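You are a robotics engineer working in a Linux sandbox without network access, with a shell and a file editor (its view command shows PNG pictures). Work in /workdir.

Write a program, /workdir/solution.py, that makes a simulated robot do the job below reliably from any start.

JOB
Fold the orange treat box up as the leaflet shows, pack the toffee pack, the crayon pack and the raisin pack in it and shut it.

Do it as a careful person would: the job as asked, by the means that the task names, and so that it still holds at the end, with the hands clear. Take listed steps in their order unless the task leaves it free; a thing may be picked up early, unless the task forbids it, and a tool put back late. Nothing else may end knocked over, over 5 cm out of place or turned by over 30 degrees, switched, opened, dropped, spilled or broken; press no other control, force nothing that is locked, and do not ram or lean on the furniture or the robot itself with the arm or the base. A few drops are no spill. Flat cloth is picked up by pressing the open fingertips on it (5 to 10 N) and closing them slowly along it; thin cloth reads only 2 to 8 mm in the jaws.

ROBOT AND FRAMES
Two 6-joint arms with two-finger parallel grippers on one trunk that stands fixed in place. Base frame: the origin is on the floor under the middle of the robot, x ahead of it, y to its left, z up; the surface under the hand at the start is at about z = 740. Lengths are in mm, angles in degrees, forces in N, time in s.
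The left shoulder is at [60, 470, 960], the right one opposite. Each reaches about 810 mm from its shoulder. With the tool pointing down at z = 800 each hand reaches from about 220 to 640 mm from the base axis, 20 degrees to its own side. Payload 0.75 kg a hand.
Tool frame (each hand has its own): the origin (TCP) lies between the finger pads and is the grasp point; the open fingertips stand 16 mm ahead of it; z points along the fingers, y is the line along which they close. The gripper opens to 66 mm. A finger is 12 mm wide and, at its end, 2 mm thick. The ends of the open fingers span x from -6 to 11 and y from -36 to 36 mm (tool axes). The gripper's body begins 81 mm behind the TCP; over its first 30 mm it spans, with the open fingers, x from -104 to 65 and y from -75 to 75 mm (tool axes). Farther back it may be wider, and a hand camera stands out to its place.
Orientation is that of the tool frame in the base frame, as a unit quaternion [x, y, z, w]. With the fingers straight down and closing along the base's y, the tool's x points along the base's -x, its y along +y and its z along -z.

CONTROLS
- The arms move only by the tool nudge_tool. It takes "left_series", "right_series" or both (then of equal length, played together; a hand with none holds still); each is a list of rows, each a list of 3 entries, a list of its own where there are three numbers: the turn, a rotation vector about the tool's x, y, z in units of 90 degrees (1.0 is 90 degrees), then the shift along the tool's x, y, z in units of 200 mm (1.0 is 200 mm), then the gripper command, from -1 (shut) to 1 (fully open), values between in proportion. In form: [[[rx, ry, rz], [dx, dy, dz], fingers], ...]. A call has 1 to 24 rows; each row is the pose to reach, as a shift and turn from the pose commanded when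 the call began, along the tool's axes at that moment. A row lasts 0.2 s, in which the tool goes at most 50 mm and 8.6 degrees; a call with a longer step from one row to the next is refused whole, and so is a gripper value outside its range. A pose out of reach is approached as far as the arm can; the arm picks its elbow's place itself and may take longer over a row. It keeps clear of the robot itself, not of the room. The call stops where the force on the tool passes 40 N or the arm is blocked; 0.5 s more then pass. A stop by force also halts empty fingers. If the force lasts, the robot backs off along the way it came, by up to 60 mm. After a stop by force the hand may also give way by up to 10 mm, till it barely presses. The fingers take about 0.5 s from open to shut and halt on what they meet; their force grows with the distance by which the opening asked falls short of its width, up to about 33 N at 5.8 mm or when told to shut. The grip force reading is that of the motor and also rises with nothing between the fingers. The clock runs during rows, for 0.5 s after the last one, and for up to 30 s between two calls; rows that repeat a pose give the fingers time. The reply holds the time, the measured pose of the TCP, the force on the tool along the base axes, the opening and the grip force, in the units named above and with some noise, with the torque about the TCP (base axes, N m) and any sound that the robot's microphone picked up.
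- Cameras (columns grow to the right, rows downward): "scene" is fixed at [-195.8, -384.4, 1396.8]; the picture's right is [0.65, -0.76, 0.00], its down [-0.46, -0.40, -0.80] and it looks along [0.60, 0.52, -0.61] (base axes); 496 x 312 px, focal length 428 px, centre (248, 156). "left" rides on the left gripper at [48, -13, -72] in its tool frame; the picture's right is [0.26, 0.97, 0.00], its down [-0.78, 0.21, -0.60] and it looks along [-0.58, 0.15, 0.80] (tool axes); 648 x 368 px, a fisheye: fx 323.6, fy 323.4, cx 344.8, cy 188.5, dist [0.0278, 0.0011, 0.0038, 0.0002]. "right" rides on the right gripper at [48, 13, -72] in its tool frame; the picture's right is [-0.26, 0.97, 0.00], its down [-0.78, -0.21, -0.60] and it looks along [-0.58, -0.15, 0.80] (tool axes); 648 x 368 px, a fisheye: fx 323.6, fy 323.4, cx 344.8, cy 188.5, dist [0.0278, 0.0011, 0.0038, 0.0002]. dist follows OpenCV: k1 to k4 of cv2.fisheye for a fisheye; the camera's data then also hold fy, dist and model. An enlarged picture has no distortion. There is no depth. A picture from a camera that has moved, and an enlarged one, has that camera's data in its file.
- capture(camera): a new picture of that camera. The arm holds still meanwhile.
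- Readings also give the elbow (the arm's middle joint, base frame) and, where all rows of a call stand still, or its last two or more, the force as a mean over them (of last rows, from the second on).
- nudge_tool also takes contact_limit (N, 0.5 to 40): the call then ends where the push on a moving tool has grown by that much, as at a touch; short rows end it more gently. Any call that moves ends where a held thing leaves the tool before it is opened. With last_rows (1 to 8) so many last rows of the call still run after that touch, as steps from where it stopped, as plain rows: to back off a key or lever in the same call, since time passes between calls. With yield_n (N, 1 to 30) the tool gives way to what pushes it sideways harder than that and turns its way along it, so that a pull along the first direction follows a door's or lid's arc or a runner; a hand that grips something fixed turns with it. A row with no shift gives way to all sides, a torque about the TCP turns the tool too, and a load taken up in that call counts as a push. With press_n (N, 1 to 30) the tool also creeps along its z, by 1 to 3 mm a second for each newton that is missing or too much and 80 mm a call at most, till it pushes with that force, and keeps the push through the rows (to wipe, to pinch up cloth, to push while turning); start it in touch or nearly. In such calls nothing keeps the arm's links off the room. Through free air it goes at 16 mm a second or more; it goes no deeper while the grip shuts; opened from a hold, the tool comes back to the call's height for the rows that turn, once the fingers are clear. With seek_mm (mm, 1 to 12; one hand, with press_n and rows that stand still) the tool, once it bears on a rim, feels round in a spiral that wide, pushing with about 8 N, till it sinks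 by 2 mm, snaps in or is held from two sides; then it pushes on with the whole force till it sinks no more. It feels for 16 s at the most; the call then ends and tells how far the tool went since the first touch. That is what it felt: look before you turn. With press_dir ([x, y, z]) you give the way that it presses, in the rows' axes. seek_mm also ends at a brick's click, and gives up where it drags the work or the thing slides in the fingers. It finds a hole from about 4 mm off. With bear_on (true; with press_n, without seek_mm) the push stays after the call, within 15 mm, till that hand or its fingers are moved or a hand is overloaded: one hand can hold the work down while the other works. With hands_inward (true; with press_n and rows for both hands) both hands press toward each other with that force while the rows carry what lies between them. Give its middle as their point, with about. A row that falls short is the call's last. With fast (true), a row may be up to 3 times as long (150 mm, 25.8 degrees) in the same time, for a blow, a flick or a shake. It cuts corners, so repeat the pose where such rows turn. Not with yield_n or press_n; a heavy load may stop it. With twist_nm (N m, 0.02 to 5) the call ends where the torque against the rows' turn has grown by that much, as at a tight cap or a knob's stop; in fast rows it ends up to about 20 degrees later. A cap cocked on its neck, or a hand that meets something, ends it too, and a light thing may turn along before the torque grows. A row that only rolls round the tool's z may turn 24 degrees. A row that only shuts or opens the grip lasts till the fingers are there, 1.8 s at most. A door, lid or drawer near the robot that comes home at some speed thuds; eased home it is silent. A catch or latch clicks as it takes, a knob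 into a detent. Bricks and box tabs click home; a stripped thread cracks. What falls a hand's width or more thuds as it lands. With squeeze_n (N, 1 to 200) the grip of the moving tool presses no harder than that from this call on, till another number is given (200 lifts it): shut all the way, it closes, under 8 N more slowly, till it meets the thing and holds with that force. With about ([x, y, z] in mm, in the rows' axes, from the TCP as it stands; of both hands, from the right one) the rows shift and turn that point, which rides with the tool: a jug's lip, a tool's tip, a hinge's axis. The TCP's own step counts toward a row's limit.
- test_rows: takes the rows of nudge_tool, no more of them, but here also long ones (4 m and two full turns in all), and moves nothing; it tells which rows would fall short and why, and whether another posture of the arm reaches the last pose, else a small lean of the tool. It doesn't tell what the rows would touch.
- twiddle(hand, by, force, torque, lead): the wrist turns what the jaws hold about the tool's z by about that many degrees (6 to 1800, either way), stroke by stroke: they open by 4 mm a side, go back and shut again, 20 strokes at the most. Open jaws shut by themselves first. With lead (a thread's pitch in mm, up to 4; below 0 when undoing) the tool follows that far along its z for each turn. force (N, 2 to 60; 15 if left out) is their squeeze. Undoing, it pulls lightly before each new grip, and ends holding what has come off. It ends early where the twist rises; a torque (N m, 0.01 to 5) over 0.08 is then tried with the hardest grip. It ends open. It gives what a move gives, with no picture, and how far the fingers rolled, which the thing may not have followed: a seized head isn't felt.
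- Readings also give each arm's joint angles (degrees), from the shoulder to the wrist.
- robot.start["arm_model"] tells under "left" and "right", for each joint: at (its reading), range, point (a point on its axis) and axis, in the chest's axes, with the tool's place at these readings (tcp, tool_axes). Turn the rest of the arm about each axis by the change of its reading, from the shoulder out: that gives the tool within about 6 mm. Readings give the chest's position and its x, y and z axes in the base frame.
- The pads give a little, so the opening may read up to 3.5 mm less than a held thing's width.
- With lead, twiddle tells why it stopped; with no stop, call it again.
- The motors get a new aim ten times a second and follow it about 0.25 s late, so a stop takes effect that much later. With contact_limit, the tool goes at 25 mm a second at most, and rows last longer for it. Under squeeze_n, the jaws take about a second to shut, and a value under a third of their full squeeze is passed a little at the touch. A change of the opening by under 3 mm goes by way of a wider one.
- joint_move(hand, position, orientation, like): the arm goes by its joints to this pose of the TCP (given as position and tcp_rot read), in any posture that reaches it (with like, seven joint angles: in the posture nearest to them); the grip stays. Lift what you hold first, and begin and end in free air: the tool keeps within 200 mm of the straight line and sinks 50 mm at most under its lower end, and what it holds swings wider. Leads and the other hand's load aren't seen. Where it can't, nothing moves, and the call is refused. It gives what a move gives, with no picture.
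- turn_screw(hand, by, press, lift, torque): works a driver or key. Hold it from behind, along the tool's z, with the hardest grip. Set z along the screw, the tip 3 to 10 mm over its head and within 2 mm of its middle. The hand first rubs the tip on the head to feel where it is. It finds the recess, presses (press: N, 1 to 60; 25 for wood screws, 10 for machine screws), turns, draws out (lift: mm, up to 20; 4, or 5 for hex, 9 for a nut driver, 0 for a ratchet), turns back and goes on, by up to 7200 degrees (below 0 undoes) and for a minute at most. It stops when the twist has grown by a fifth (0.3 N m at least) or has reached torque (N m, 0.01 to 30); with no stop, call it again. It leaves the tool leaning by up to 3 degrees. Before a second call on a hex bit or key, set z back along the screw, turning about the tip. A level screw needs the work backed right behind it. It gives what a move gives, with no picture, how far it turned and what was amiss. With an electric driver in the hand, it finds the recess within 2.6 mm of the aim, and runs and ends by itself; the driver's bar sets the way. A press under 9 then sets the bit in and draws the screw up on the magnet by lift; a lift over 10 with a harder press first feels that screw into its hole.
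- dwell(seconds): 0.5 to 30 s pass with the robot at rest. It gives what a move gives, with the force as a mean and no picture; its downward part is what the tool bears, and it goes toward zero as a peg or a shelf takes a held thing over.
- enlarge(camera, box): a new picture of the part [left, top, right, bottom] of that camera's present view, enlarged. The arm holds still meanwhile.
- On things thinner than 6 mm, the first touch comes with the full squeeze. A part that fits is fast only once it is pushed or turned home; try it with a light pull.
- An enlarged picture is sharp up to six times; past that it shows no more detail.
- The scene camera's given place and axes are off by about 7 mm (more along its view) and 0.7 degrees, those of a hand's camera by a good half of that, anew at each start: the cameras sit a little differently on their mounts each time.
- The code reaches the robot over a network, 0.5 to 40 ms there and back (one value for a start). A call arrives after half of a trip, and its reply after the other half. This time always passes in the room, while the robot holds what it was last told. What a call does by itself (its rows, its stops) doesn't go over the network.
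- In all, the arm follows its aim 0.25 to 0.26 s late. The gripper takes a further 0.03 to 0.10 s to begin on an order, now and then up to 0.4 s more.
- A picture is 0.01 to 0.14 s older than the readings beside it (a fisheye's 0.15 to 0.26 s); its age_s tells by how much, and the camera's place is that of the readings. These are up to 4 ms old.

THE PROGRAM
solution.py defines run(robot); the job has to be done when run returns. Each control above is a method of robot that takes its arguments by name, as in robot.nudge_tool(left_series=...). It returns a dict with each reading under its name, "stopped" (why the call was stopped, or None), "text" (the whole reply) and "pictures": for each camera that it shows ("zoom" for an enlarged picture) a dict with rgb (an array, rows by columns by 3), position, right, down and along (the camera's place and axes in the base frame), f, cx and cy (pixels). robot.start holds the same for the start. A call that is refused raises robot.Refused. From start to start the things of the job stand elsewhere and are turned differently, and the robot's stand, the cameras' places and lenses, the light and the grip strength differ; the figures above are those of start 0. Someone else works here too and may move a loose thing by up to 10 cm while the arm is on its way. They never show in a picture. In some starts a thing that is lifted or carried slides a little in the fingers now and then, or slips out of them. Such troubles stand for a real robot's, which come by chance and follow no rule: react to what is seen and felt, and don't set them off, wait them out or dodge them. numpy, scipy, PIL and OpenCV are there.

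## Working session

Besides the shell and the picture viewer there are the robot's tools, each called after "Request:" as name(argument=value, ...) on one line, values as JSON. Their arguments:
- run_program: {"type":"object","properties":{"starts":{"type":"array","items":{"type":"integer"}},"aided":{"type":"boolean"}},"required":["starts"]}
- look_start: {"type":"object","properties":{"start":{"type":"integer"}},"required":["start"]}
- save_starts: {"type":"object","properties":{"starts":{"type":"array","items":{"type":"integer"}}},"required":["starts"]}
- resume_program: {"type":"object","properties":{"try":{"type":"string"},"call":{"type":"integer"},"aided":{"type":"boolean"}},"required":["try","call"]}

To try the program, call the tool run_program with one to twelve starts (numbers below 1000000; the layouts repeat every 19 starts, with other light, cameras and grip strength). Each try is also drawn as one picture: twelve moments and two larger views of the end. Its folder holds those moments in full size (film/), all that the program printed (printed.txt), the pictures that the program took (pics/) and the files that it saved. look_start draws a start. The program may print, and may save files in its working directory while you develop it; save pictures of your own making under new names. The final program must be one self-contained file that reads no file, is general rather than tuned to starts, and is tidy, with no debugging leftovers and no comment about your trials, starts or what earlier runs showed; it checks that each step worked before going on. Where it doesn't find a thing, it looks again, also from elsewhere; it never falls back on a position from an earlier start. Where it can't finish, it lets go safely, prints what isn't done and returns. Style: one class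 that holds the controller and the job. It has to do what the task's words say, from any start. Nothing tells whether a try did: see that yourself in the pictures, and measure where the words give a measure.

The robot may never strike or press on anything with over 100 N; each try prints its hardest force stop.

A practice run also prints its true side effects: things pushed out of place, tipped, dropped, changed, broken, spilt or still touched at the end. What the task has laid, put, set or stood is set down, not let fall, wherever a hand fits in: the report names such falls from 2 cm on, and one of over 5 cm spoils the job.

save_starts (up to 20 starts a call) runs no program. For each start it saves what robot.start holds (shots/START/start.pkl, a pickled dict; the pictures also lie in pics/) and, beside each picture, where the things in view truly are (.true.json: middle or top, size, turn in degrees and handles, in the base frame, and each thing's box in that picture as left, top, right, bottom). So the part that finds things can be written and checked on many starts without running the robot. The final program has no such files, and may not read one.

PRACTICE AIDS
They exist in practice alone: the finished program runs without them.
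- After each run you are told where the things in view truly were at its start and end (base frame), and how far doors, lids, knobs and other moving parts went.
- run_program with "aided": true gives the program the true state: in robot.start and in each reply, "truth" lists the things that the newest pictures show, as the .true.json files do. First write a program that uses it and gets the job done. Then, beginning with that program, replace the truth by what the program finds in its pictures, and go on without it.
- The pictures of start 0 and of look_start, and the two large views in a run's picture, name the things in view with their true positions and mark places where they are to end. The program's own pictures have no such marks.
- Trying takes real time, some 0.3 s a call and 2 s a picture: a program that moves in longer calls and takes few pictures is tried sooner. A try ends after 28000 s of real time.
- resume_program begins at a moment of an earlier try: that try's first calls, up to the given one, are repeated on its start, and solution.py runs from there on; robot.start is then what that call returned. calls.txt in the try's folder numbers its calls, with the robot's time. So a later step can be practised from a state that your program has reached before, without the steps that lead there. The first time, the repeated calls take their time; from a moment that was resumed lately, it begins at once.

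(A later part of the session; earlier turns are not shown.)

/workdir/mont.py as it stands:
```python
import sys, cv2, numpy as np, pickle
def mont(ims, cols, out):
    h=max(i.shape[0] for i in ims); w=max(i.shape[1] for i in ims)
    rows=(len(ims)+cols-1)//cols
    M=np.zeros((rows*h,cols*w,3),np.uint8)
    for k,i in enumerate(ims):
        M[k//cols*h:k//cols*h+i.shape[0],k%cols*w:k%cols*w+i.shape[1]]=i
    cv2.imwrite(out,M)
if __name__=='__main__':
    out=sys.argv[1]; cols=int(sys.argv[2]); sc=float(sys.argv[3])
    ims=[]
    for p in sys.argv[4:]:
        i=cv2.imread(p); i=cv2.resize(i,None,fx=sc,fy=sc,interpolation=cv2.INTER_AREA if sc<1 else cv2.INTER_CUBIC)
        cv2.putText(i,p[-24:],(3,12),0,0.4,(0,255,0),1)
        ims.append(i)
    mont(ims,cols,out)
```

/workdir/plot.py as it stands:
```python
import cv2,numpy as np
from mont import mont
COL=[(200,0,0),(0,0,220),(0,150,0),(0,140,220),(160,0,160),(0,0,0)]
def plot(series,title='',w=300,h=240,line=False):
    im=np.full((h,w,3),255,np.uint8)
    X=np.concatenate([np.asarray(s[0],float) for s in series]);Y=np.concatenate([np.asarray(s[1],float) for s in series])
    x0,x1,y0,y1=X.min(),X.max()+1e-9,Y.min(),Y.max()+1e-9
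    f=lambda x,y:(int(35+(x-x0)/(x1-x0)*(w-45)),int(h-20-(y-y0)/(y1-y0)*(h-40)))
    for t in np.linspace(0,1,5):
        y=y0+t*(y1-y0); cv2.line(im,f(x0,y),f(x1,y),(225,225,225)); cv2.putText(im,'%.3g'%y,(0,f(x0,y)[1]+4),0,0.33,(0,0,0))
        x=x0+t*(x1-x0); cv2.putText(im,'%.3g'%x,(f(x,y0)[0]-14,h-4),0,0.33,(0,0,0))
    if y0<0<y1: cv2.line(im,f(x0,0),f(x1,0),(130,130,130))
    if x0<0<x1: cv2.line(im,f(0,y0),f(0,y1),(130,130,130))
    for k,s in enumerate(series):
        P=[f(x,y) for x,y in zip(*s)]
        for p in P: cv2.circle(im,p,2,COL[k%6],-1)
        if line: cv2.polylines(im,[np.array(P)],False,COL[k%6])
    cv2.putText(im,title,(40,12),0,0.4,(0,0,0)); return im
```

Request:
resume_program(try="runs/076_start5", call=348, aided=true)

```text
start 5: the program ran to its end; ended at 681 s after 15 calls; force stops 0; side effects: none; picture: runs/077_start5/film.png
truly, at the start (base frame, mm): orange treat box middle [399.0, 89.0, 741.0], turned -88.0 degrees; toffee pack middle [337.0, -168.0, 749.0], turned -99.0 degrees; orange treat box inside top [403.0, 89.0, 743.0], turned -88.0 degrees; crayon pack middle [540.0, -110.0, 748.0], turned -93.0 degrees; raisin pack middle [519.0, -186.0, 749.0], turned -90.0 degrees; orange treat box back wall middle [475.0, 91.0, 741.0], turned to -0.0 degrees (shut 90.0, open 0.0); orange treat box front wall middle [323.0, 86.0, 741.0], turned to 0.0 degrees (shut 90.0, open 0.0); orange treat box left outer wall middle [395.0, 197.0, 741.0], turned to -0.0 degrees (shut 90.0, open 0.0); orange treat box left back ear middle [470.0, 193.0, 741.0], turned to 0.0 degrees (shut 90.0, open 0.0); orange treat box left front ear middle [321.0, 188.0, 741.0], turned to -0.0 degrees (shut 90.0, open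 0.0); orange treat box left wall top middle [394.0, 224.0, 741.0], turned to -0.0 degrees (shut 90.0, open 0.0); orange treat box right outer wall middle [403.0, -19.0, 741.0], turned to -0.0 degrees (shut 90.0, open 0.0); orange treat box left inner wall middle [393.0, 251.0, 741.0], turned to 0.0 degrees (shut 90.0, open 0.0); orange treat box right back ear middle [477.0, -11.0, 741.0], turned to 0.0 degrees (shut 90.0, open 0.0); orange treat box right front ear middle [328.0, -16.0, 741.0], turned to -0.0 degrees (shut 90.0, open 0.0); orange treat box lid middle [549.0, 94.0, 741.0], turned to -0.0 degrees (shut 90.0, open 0.0)
truly, at the end (base frame, mm): orange treat box middle [395.0, 72.0, 741.0], turned -90.0 degrees; crayon pack middle [538.0, -112.0, 748.0], turned -97.0 degrees; raisin pack middle [395.0, 23.0, 752.0], turned -91.0 degrees; orange treat box lid middle [396.0, 72.0, 788.0], turned to 91.1 degrees (shut 90.0, open 0.0); orange treat box left wall top middle [395.0, 152.0, 791.0], turned to 80.1 degrees (shut 90.0, open 0.0); orange treat box left lid wing middle [395.0, 144.0, 771.0], turned to 88.7 degrees (shut 90.0, open 0.0); orange treat box left inner wall middle [395.0, 148.0, 768.0], turned to 98.9 degrees (shut 90.0, open 0.0); orange treat box back wall middle [446.0, 72.0, 766.0], turned to 91.6 degrees (shut 90.0, open 0.0); orange treat box left outer wall middle [395.0, 155.0, 766.0], turned to 89.5 degrees (shut 90.0, open 0.0); orange treat box right front ear middle [364.0, -9.0, 767.0], turned to 89.5 degrees (shut 90.0, open 0.0); orange treat box left front ear middle [362.0, 152.0, 767.0], turned to 89.4 degrees (shut 90.0, open 0.0); orange treat box right wall top middle [396.0, -9.0, 791.0], turned to 86.6 degrees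 (shut 90.0, open 0.0); orange treat box front wall middle [341.0, 71.0, 766.0], turned to 83.2 degrees (shut 90.0, open 0.0); orange treat box tuck flap middle [346.0, 71.0, 765.0], turned to 88.2 degrees (shut 90.0, open 0.0); orange treat box right lid wing middle [396.0, -1.0, 771.0], turned to 88.7 degrees (shut 90.0, open 0.0); orange treat box right inner wall middle [396.0, -5.0, 767.0], turned to 92.6 degrees (shut 90.0, open 0.0)
truly, parts that move: orange treat box back wall turns from 90 (shut) to 0 (open) degrees: -0 at the start, -0 to 91.6 on the way, 91.6 at the end; orange treat box front wall turns from 90 (shut) to 0 (open) degrees: 0 at the start, 0 to 83.2 on the way, 83.2 at the end; orange treat box left outer wall turns from 90 (shut) to 0 (open) degrees: -0 at the start, -0 to 89.5 on the way, 89.5 at the end; orange treat box left back ear turns from 90 (shut) to 0 (open) degrees: 0 at the start, 0 to 0 on the way, 0 at the end; orange treat box left front ear turns from 90 (shut) to 0 (open) degrees: -0 at the start, -0 to 89.4 on the way, 89.4 at the end; orange treat box left wall top turns from 90 (shut) to 0 (open) degrees: -0 at the start, -0 to 80.1 on the way, 80.1 at the end; orange treat box right outer wall turns from 90 (shut) to 0 (open) degrees: -0 at the start, -0 to 89.4 on the way, 89.4 at the end; orange treat box left inner wall turns from 90 (shut) to 0 (open) degrees: 0 at the start, 0 to 98.9 on the way, 98.9 at the end
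350 eased F[-1  0 19][ 2  6 -2] L[71.1  0.2  1. ] e[-0.2  0.2 -0.4] R[-37.7 -11.   64.5] e[3.1 1.  3.4] box[4. 0. 1.] 0 t0 F=83 B=92 LID=72 TK=96 rfe=90 lo=90 lt=80 ro=89 rt=87 ri=92 lw=88 rw=88
356 on F[1 0 5][ 1  2 -1] L[12.3 36.7 67. ] e[-0.1 -1.3  3.1] R[-39.1 -11.3  66.3] e[1.7 0.8 5.2] box[4. 0. 1.] 0 t0 F=83 B=92 LID=72 TK=96 rfe=90 lo=90 lt=80 ro=89 rt=87 ri=92 lw=88 rw=88
357 right off F[0 1 6][ 0  6 -2] L[11.9 36.8 66.4] e[-0.5 -1.2  2.5] R[-89.3 -71.8 123.5] e[1.4 0.2 2.5] box[4. 0. 1.] 0 t0 F=83 B=92 LID=72 TK=96 rfe=90 lo=90 lt=80 ro=89 rt=87 ri=92 lw=88 rw=88
358 home F[ 0 -1  5][ 1  4 -2] L[10.3 36.3 52.9] e[-0.4 -1.7  4.5] R[-89.6 -72.3 123.6] e[ 1.1 -0.3  2.6] box[4. 0. 1.] 0 t0 F=83 B=92 LID=89 TK=90 rfe=90 lo=90 lt=80 ro=89 rt=87 ri=93 lw=89 rw=89
360 pressed F[ 4 -6 16][ 1  3 -1] L[ 9.  38.6 50.7] e[-1.3  2.4 -2.2] R[-90.2 -72.8 124.6] e[ 0.5 -0.8  3.6] box[3. 2. 1.] 0 t0 F=83 B=92 LID=91 TK=88 rfe=90 lo=90 lt=80 ro=89 rt=87 ri=93 lw=89 rw=89
361 off F[ 0  0 -2][ 2  3 -1] L[ 13.4  38.9 125.1] e[2.7 0.9 3.1] R[-90.3 -72.8 125.1] e[ 0.4 -0.8  4.1] box[2. 4. 1.] 0 t0 F=83 B=92 LID=91 TK=88 rfe=90 lo=90 lt=80 ro=89 rt=87 ri=93 lw=89 rw=89
362 later F[1 0 0][ 0  1 -1] L[ 16.2  37.4 133.3] e[ 5.6 -0.6 11.3] R[-90.6 -71.9 130. ] e[0.1 0.1 9. ] box[2. 4. 1.] 0 t0 F=83 B=92 LID=91 TK=88 rfe=90 lo=90 lt=80 ro=89 rt=87 ri=93 lw=89 rw=89
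```

```bash
cd /workdir; ./sh 44 | sed 's/ l[ti]=[0-9]*//g; s/ r[ti]=[0-9]*//g; s/ [lr][fb]e=90//g'; rm -f v/a.png; python3 mont.py v/a.png 2 0.8 $(./last)/pics/*.png
```

```text
350 eased F[-1  0 19][ 2  6 -2] L[71.1  0.2  1. ] e[-0.2  0.2 -0.4] R[-37.7 -11.   64.5] e[3.1 1.  3.4] box[4. 0. 1.] 0 t0 F=83 B=92 LID=72 TK=96 lw=88 rw=88
356 on F[1 0 5][ 1  2 -1] L[12.3 36.7 67. ] e[-0.1 -1.3  3.1] R[-39.1 -11.3  66.3] e[1.7 0.8 5.2] box[4. 0. 1.] 0 t0 F=83 B=92 LID=72 TK=96 lw=88 rw=88
357 right off F[0 1 6][ 0  6 -2] L[11.9 36.8 66.4] e[-0.5 -1.2  2.5] R[-89.3 -71.8 123.5] e[1.4 0.2 2.5] box[4. 0. 1.] 0 t0 F=83 B=92 LID=72 TK=96 lw=88 rw=88
358 home F[ 0 -1  5][ 1  4 -2] L[10.3 36.3 52.9] e[-0.4 -1.7  4.5] R[-89.6 -72.3 123.6] e[ 1.1 -0.3  2.6] box[4. 0. 1.] 0 t0 F=83 B=92 LID=89 TK=90 lw=89 rw=89
360 pressed F[ 4 -6 16][ 1  3 -1] L[ 9.  38.6 50.7] e[-1.3  2.4 -2.2] R[-90.2 -72.8 124.6] e[ 0.5 -0.8  3.6] box[3. 2. 1.] 0 t0 F=83 B=92 LID=91 TK=88 lw=89 rw=89
361 off F[ 0  0 -2][ 2  3 -1] L[ 13.4  38.9 125.1] e[2.7 0.9 3.1] R[-90.3 -72.8 125.1] e[ 0.4 -0.8  4.1] box[2. 4. 1.] 0 t0 F=83 B=92 LID=91 TK=88 lw=89 rw=89
362 later F[1 0 0][ 0  1 -1] L[ 16.2  37.4 133.3] e[ 5.6 -0.6 11.3] R[-90.6 -71.9 130. ] e[0.1 0.1 9. ] box[2. 4. 1.] 0 t0 F=83 B=92 LID=91 TK=88 lw=89 rw=89
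```

```bash
cd /workdir; rm -f v/a.png; python3 mont.py v/a.png 4 0.6 $(for i in $(seq 0 18); do echo shots/$i/pics/000_left.png; done); cat lib.py vis0.py t.py; cat shots/5/pics/000_left.json
```

```text
import json,cv2,numpy as np
def load(p):
    d=json.load(open(p.replace('.png','.json')))
    for k in ['position','right','down','along','dist']:
        if k in d: d[k]=np.array(d[k],float)
    d['rgb']=cv2.imread(p)[:,:,::-1].copy()
    return d
def project(pic,P):
    P=np.asarray(P,float)-pic['position']
    x=P@pic['right'];y=P@pic['down'];z=P@pic['along']
    if pic.get('model')=='fisheye':
        r=np.hypot(x,y)+1e-9; t=np.arctan2(r,z); k=pic['dist']
        td=t*(1+k[0]*t**2+k[1]*t**4+k[2]*t**6+k[3]*t**8)
        return np.stack([pic['cx']+pic['f']*td*x/r,pic['cy']+pic['fy']*td*y/r],-1)
    z=np.maximum(z,1e-6)
    return np.stack([pic['cx']+pic['f']*x/z,pic['cy']+pic.get('fy',pic['f'])*y/z],-1)
def rect(pic,c,th,xr,yr,res,z):
    # rows: -x (back on top), cols: -y
    xs=np.arange(xr[1],xr[0],-res); ys=np.arange(yr[1],yr[0],-res)
    X,Y=np.meshgrid(xs,ys,indexing='ij')
    t=np.radians(th)
    P=np.stack([c[0]+X*np.cos(t)-Y*np.sin(t),c[1]+X*np.sin(t)+Y*np.cos(t),np.full_like(X,z)],-1)
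    uv=project(pic,P).astype(np.float32)-0.5
    im=cv2.remap(pic['rgb'],uv[...,0],uv[...,1],cv2.INTER_CUBIC)
    h,w=pic['rgb'].shape[:2]
    ok=(uv[...,0]>1)&(uv[...,0]<w-2)&(uv[...,1]>1)&(uv[...,1]<h-2)
    return im,ok
import numpy as np,cv2
from lib import *
from kin0 import rot
from scipy import ndimage as ndi
HALF=[(-89.5,0),(-91,5.5),(-95,9.3),(-100,10.7),(-100,81.7),(-98.5,81.7),(-96.5,104),(-81,128.3),(-57.5,128.3),(-54,124.5),(-54,81),(-51.5,81),(-51.5,84),(-52.7,90),(-52.7,134),(-48.7,134),(-45.8,187.5),(-9.7,187.5),(-8,190.5),
(8,190.5),(9.7,187.5),(45.8,187.5),(48.7,134),(52.7,134),(52.7,90),(51.5,84),(51.5,81),(54,81),(54,124.5),(57.5,128.3),(81,128.3),(96.5,104),(98.5,81.7),(101,81.7),(101,73),(102.5,73),(104,79),(109,86),(118,95),(130,104),(145,112.6),(179,112.6),(194,73.5),(201,73.5),(201,68.2),(221,68.2),(229,67.5),(236,63),(241,56),(242.7,46),(242.7,0)]
OUT=np.array(HALF+[(x,-y) for x,y in HALF[-2:0:-1]],float)
def samples(step=4):
    P=[];N=[]
    for a,b in zip(OUT,np.roll(OUT,-1,0)):
        L=np.linalg.norm(b-a); 
        if L<6: continue
        n=max(1,int(L/step)); d=(b-a)/L
        for t in (np.arange(n)+.5)/n:
            p=a+(b-a)*t
            if 50<abs(p[0])<56 and 78<abs(p[1])<124: continue
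            if 98<p[0]<108 and abs(p[1])<92: continue
            P.append(p);N.append([-d[1],d[0]])
    return np.array(P),np.array(N)
def orange(rgb):
    f=rgb.astype(np.float32); return (f[...,0]-f[...,2])
def campose(pic,x):
    q=dict(pic); R=rot(x[3:]/100)
    q['position']=pic['position']+x[:3]
    for k in('right','down','along'): q[k]=R@pic[k]
    return q
def fit(pic,c,th,ranges=(30,20,12,8,5,3,3,3),x=None,z=742,dbg=None):
    P,N=samples(); t=np.radians(th); R=np.array([[np.cos(t),-np.sin(t)],[np.sin(t),np.cos(t)]])
    W=np.c_[P@R.T+c[:2],np.full(len(P),z)]; WN=np.c_[N@R.T,np.zeros(len(P))]; WT=np.cross(WN,[0,0,1])
    O=cv2.GaussianBlur(orange(pic['rgb']),(0,0),0.7); V=pic['rgb'].max(2).astype(np.float32); h,w=O.shape
    x=np.zeros(6) if x is None else x.copy()
    for rg in ranges:
        q=campose(pic,x); u=project(q,W); tt=project(q,W+WT)-u; n=np.c_[-tt[:,1],tt[:,0]]; n/=np.linalg.norm(n,axis=1)[:,None]
        n*=np.sign(((project(q,W+WN)-u)*n).sum(1))[:,None]
        s=np.arange(-rg-3,rg+3.1,0.5); S=u[:,None]+n[:,None]*s[None,:,None]-0.5
        o=ndi.map_coordinates(O,[S[...,1],S[...,0]],order=1,cval=np.nan); v=ndi.map_coordinates(V,[S[...,1],S[...,0]],order=1,cval=np.nan)
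        g=(o[:,4:-8]-o[:,8:-4]); good=(o[:,:-12]>50)&(o[:,12:]<30)&(v[:,12:]>90)
        g=np.nan_to_num(np.where(good,g,0)); k=g.argmax(1); i=np.arange(len(k)); ok=(g[i,k]>20)&(k>0)&(k<g.shape[1]-1)
        k=k.clip(1,g.shape[1]-2); a,b,cc=g[i,k-1],g[i,k],g[i,k+1]
        d=s[6:-6][k]+0.5*np.clip(0.5*(a-cc)/(a-2*b+cc-1e-6),-.5,.5)
        tgt=(u+n*d[:,None])[ok]; nn=n[ok]
        f=lambda x:((project(campose(pic,x),W[ok])-tgt)*nn).sum(1)
        for it in range(6):
            r=f(x); Jm=np.array([(f(x+np.eye(6)[j]*.01)-r)/.01 for j in range(6)]).T
            wt=1/(1+(r/(rg/5))**2); H=Jm.T@(Jm*wt[:,None])+np.eye(6)*0.002*rg
            x=x-np.linalg.solve(H,Jm.T@(wt*r)+0.002*rg*x)
    r=f(x)
    return x,int((abs(r)<1).sum()),len(r),np.median(abs(r)),np.sqrt(np.diag(np.linalg.inv(H)))*0.4
from vis0 import *
from kin0 import *
from plot import *
import pickle
from scipy.optimize import least_squares
np.set_printoptions(precision=2,suppress=True,linewidth=200)
D=pickle.load(open('runs/006_start5/data.pkl','rb')); O=dict(pickle.load(open('pnp6.pkl','rb')))
ims=[]
for h in ['left','right']:
    K=Kin(D['start'],h); S=[]
    Q=[np.radians(l['r'][h+'_joint angles'])[J] for l in D['log']]
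    for k,pic in D['pics']:
        l=D['log'][k]
        if l['h']!=h or O[k][1]<100: continue
        r=l['r'];p=np.array(r[h+'_position']);R=Rot.from_quat(r[h+'_tcp_rot']).as_matrix()
        q=K.ik(p,R,Q[k]); C=np.c_[pic['right'],pic['down'],pic['along']]
        t=campose(pic,O[k][0]); Ct=np.c_[t['right'],t['down'],t['along']]
        S.append(dict(q=q,dq=Q[k]-Q[k-1],cp=R.T@(pic['position']-p),cR=R.T@C,tp=t['position'],tR=Ct,k=k))
    def model(x,s,mode):
        dq=x[:6].copy()
        p,R,Jm,P,A=K.fk(s['q'],True)
        com=p+R@[x[30],x[31],-110]
        tau=np.cross(com-P,[0,0,-1.]);tau=(tau*A).sum(1)
        if mode&1: dq=dq+x[12:18]*np.tanh(np.degrees(s['dq'])/0.5)
        if mode&2: dq=dq+x[18:24]*tau/300
        if mode&4: dq=dq+x[24:30]*np.tanh(tau/2)
        p,R=K.fk(s['q']+np.radians(dq))
        return p+R@(s['cp']+x[6:9]),R@rot(np.radians(x[9:12]))@s['cR'],tau
    def res(x,mode):
        o=[]
        for s in S:
            p,R,_=model(x,s,mode); a=Rot.from_matrix(s['tR']@R.T).as_rotvec(); o.append(np.r_[s['tp']-p+np.cross(a,[0,0,-100]),np.degrees(a)*3])
        return np.r_[np.ravel(o),x*np.r_[[.1]*6,[.1]*3,[1]*3,[.2]*18,.01,.01]]
    for mode in [0,1,2,3,7]:
        x0=np.zeros(32);x0[30]=-10
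        f=least_squares(res,x0,args=(mode,),loss='soft_l1'); e=f.fun[:-32].reshape(-1,6)
        print(h,mode,'rms',e.std(0),'\n   off',f.x[:6],'cam',f.x[6:12],'dir',f.x[12:18],'\n   compl',f.x[18:24],'gsign',f.x[24:])
        if mode==0:
            E=[];T=[]
            for s in S:
                x=f.x;R=s['tR']@(rot(np.radians(x[9:12]))@s['cR']).T; p=s['tp']-R@(s['cp']+x[6:9])
                E.append(np.degrees(K.ik(p,R,s['q'])-s['q'])); T.append(model(x,s,0)[2])
            E=np.array(E);T=np.array(T);DQ=np.degrees([s['dq'] for s in S])
            ims+=[plot([(np.arcsinh(DQ[:,j]),E[:,j])],h+' dq'+str(j),h=180) for j in range(6)]+[plot([(T[:,j],E[:,j])],h+' tau'+str(j),h=180) for j in range(6)]
mont(ims,6,'v/a.png')
{"position": [355.7, 95.1, 1037.6], "right": [-0.2559, 0.9666, 0.0133], "down": [0.7821, 0.1988, 0.5906], "along": [0.5682, 0.1615, -0.8068], "f": 323.6, "cx": 344.8, "cy": 188.5, "fy": 323.4, "dist": [0.0278, 0.0011, 0.0038, 0.0002], "model": "fisheye", "age_s": 0.231}
```

View /workdir/v/a.png

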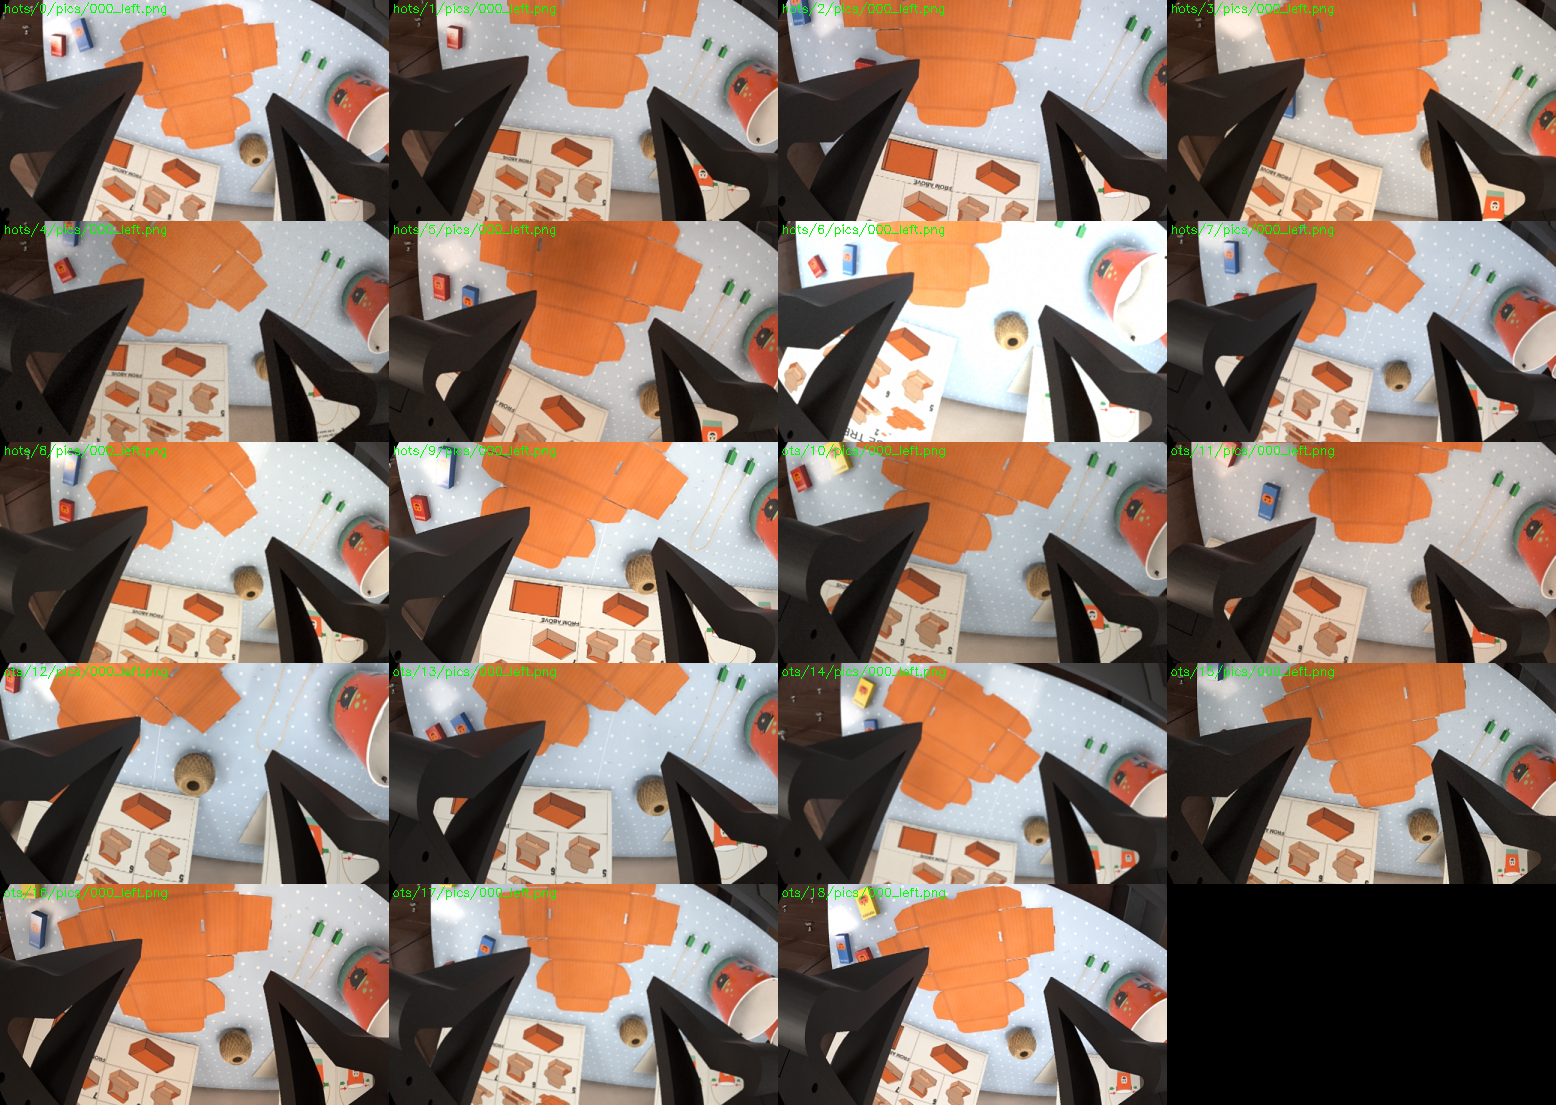

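```bash
cd /workdir && ls && wc -l src/*.py dev.py *.py && cat src/a_head.py src/b_box.py
```

```text
__pycache__
b
core0.py
core1.py
des.py
dev.py
ex
geo.py
kin.py
kin0.py
last
lib.py
mock.py
mont.py
pics
plot.py
pnp5.pkl
pnp6.pkl
runs
sh
shots
solution.py
src
start0
t.py
t2.py
t3.py
v
vis0.py
   140 src/a_head.py
    54 src/b_box.py
   184 src/m_ctrl.py
   622 dev.py
    27 core0.py
    28 core1.py
    71 des.py
   622 dev.py
    20 geo.py
    16 kin.py
    32 kin0.py
    27 lib.py
    54 mock.py
    16 mont.py
    18 plot.py
  1003 solution.py
    45 t.py
    29 t2.py
    13 t3.py
    48 vis0.py
  3069 total
"""Folds the roll-end treat box, packs three small packs into it and shuts it."""
import re
from types import SimpleNamespace

import cv2
import numpy as np
from scipy import ndimage
from scipy.spatial.transform import Rotation

HANDS = ("left", "right")
TABLE = 740.0
TIP = np.array([3.5, 0.0, 16.0])
FULL = 66.0
JOINTS = [0, 1, 3, 4, 5, 6]
JOINT_LOW = np.radians([-170, -100, 10, -172, -100, -173])
JOINT_HIGH = np.radians([170, 68, 174, 172, 122, 173])
# How far each joint trails its command after turning backward (row 0) and forward (row 1).
JOINT_LAG = np.radians([[0.16, 1.4, 0.6, 0.1, 0.25, 0.15], [-0.15, -0.6, -0.35, -0.25, -0.25, -0.1]])
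LAG_SPREAD = np.radians([0.2, 0.7, 0.5, 0.4, 0.3, 0.2])
JOINT_STIFFNESS = np.array([40.0, 230.0, 190.0, 9.0, 33.0, 9.0])
SOFT_JOINTS = np.array([1.0, 0.0, 0.0, 1.0, 1.0, 1.0])
# The hand behind its fingers, as (lowest corner, highest corner) in tool axes.
HAND_BLOCKS = np.array([
    [[-20, -75, -100], [22, 75, -73]], [[-40, -25, -135], [12, 25, -98]], [[-113, -22, -138], [-38, 22, -92]],
    [[20, -24, -92], [63, 24, -68]], [[-42, -42, -225], [42, 42, -135]]], float)
UP = np.array([0.0, 0.0, 1.0])


class GiveUp(Exception):
    """A step of the job could not be done."""


def unit(v):
    v = np.asarray(v, float)
    return v / np.linalg.norm(v, axis=-1, keepdims=True)


def rot(v):
    """Rotation matrix of a rotation vector in radians."""
    angle = np.sqrt(v[0] ** 2 + v[1] ** 2 + v[2] ** 2)
    if angle < 1e-12:
        return np.eye(3)
    x, y, z = np.asarray(v) / angle
    k = np.array([[0, -z, y], [z, 0, -x], [-y, x, 0]])
    return np.eye(3) + np.sin(angle) * k + (1 - np.cos(angle)) * k @ k


def rotvec(matrix):
    return Rotation.from_matrix(matrix).as_rotvec()


def turn(axis, degrees):
    return rot(unit(axis) * np.radians(degrees))


def heading(degrees):
    return np.array([np.cos(np.radians(degrees)), np.sin(np.radians(degrees)), 0.0])


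def attitude(facing, lean=0.0, toward=0.0):
    """Tool axes: fingers down, hand camera facing that way, then fingers leant toward a heading."""
    down = np.diag([-1.0, 1.0, -1.0])
    return turn(heading(toward - 90), lean) @ turn(UP, facing) @ down


def make_arm(start, hand):
    model, chest = start["arm_model"][hand], np.array(start["chest position"])
    rest = np.radians(model["at"])[JOINTS]
    return SimpleNamespace(
        rest=rest, points=np.array(model["point"])[JOINTS] + chest, axes=unit(np.array(model["axis"])[JOINTS]),
        tcp=np.array(model["tcp"]) + chest, frame=Rotation.from_matrix(np.array(model["tool_axes"]).T).as_matrix(),
        offset=np.zeros(6), mount=np.zeros(6), lag=JOINT_LAG.copy(),
        sent=rest.copy(), goal=rest.copy(), read=rest.copy(), width=FULL, push=np.zeros(3),
        lead=np.zeros(6), extra=np.zeros(6))


def forward(arm, q):
    """Pose of the TCP at joint angles q, with the joints' points and axes."""
    frame, shift, points, axes = np.eye(3), np.zeros(3), [], []
    for axis, point, angle in zip(arm.axes, arm.points, q - arm.rest):
        points.append(frame @ point + shift)
        axes.append(frame @ axis)
        step = rot(axis * angle)
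        shift = shift + frame @ (point - step @ point)
        frame = frame @ step
    return frame @ arm.tcp + shift, frame @ arm.frame, np.array(points), np.array(axes)


def inverse(arm, place, frame, q):
    """Joint angles near q for a pose of the TCP, or None."""
    q = q.copy()
    for _ in range(40):
        p, r, points, axes = forward(arm, q)
        miss = np.r_[place - p, rotvec(frame @ r.T)]
        if np.abs(miss[:3]).max() < 0.01 and np.abs(miss[3:]).max() < 1e-4:
            return q
        step = np.linalg.lstsq(np.vstack([np.cross(axes, p - points).T, axes.T]), miss, rcond=None)[0]
        q += step * min(1.0, 0.3 / np.abs(step).max())
    return None


def deflection(arm, q, force):
    """How far the joints must be commanded beyond q for the fingertips to push with a force."""
    place, frame, points, axes = forward(arm, q + arm.offset)
    return np.cross(axes, place + frame @ TIP - points) @ force / 1000 / JOINT_STIFFNESS


def hand_blocks(width):
    """The hand with its fingers at an opening, as blocks in tool axes."""
    slices = [(-5, 11, 0, 7, 4, 16), (-11, 14, 1, 13, -12, 4), (-18, 18, 2, 19, -28, -12), (-27, 28, 4, 27, -73, -28)]
    fingers = [[[x0, min(ys), z0], [x1, max(ys), z1]] for x0, x1, y0, y1, z0, z1 in slices for side in (-1, 1)
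               for ys in [(side * (width / 2 + y0), side * (width / 2 + y1))]]
    return np.r_[HAND_BLOCKS, fingers]


def block_points(blocks, spacing=14.0):
    """Points along the edges of blocks."""
    points = []
    for low, high in blocks:
        grid = np.stack(np.meshgrid(*(np.linspace(a, b, 2 + int((b - a) / spacing)) for a, b in zip(low, high))), -1)
        points.append(grid[((grid == low) | (grid == high)).sum(-1) >= 2])
    return np.concatenate(points)


def gap_to_blocks(points, blocks):
    beyond = np.maximum(blocks[:, 0] - points[:, None], points[:, None] - blocks[:, 1])
    return (np.linalg.norm(beyond.clip(0), axis=-1) + beyond.max(-1).clip(None, 0)).min()


def arm_gap(arms, angles, widths):
    """The least distance between the two hands and forearms."""
    shapes = []
    for hand in HANDS:
        place, frame, joints, _ = forward(arms[hand], angles[hand])
        blocks = hand_blocks(widths[hand])
        forearm = joints[4] + np.linspace(0, 1, 12)[:, None] * (joints[2] - joints[4])
        shapes.append((place, frame, blocks, block_points(blocks) @ frame.T + place, forearm))
    return min(min(gap_to_blocks((other[3] - place) @ frame, blocks),
                   gap_to_blocks((other[4] - place) @ frame, blocks) - 35)
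               for (place, frame, blocks, _, _), other in zip(shapes, shapes[::-1]))
# The box's own frame: origin under the middle of its floor, x toward the lid, y to the left, z up.
CARD = 3.0


def both_sides(half):
    return half + [(x, -y) for x, y in half[::-1]]


def box_panels():
    """Each panel of the flat blank: its parent, a point of its crease, the way out from there, its outline."""
    panels = {
        "floor": (None, (0, 0), (1, 0), both_sides([(-51.5, 83.2), (51.5, 83.2)])),
        "front": ("floor", (-51.5, 0), (-1, 0),
                  both_sides([(-89.5, 0.5), (-91, 5.5), (-95, 9.3), (-100, 10.7), (-100, 81.7), (-51.5, 81.7)])),
        "back": ("floor", (51.5, 0), (1, 0), both_sides([(51.5, 81.7), (100.5, 81.7)])),
        "lid": ("back", (100.5, 0), (1, 0), both_sides([(100.5, 73), (200.6, 73)])),
        "tuck": ("lid", (200.6, 0), (1, 0),
                 both_sides([(200.6, 68.2), (221, 68.2), (229, 67.5), (236, 63), (241, 56), (242.7, 46)]))}
    ear = [(98.5, 80), (96.5, 104), (81, 128.3), (57.5, 128.3), (54, 124.5), (54, 80)]
    for side, sign in zip(HANDS, (1, -1)):
        for name, parent, crease, outline in (
                ("back ear", "back", 80, ear), ("front ear", "front", 80, [(-x, y) for x, y in ear]),
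                ("outer", "floor", 83.2, [(-52.7, 83.2), (-52.7, 132.2), (52.7, 132.2), (52.7, 83.2)]),
                ("top", side + " outer", 132.2, [(-52.7, 132.2), (-52.7, 134), (-48.7, 134), (-48.7, 139),
                                                 (48.7, 139), (48.7, 134), (52.7, 134), (52.7, 132.2)]),
                ("inner", side + " top", 139, [(-48.7, 139), (-45.8, 187.5), (-9.7, 187.5), (-8, 190.5),
                                               (8, 190.5), (9.7, 187.5), (45.8, 187.5), (48.7, 139)]),
                ("wing", "lid", 72, [(102.5, 72), (104, 79), (109, 86), (118, 95), (130, 104), (145, 112.6),
                                     (179, 112.6), (194, 73.5), (194, 72)])):
            panels[side + " " + name] = (parent, (0, sign * crease), (0, sign), [(x, sign * y) for x, y in outline])
    return {name: SimpleNamespace(parent=parent, crease=np.r_[crease, CARD / 2], axis=np.cross(np.r_[out, 0.0], UP),
                                  outline=np.array(outline, float))
            for name, (parent, crease, out, outline) in panels.items()}


PANELS = box_panels()


def folded(angles):
    """For each panel, the turn and the shift that take points of the flat blank to where these folds put them."""
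    places = {None: (np.eye(3), np.zeros(3))}
    for name, panel in PANELS.items():
        frame, shift = places[panel.parent]
        step = rot(panel.axis * np.radians(angles.get(name, 0.0)))
        places[name] = frame @ step, shift + frame @ (panel.crease - step @ panel.crease)
    return places


def on_panel(angles, name, point):
    """Where a point of the flat blank is, on a panel folded by these angles."""
    frame, shift = folded(angles)[name]
    return frame @ np.asarray(point, float) + shift
```

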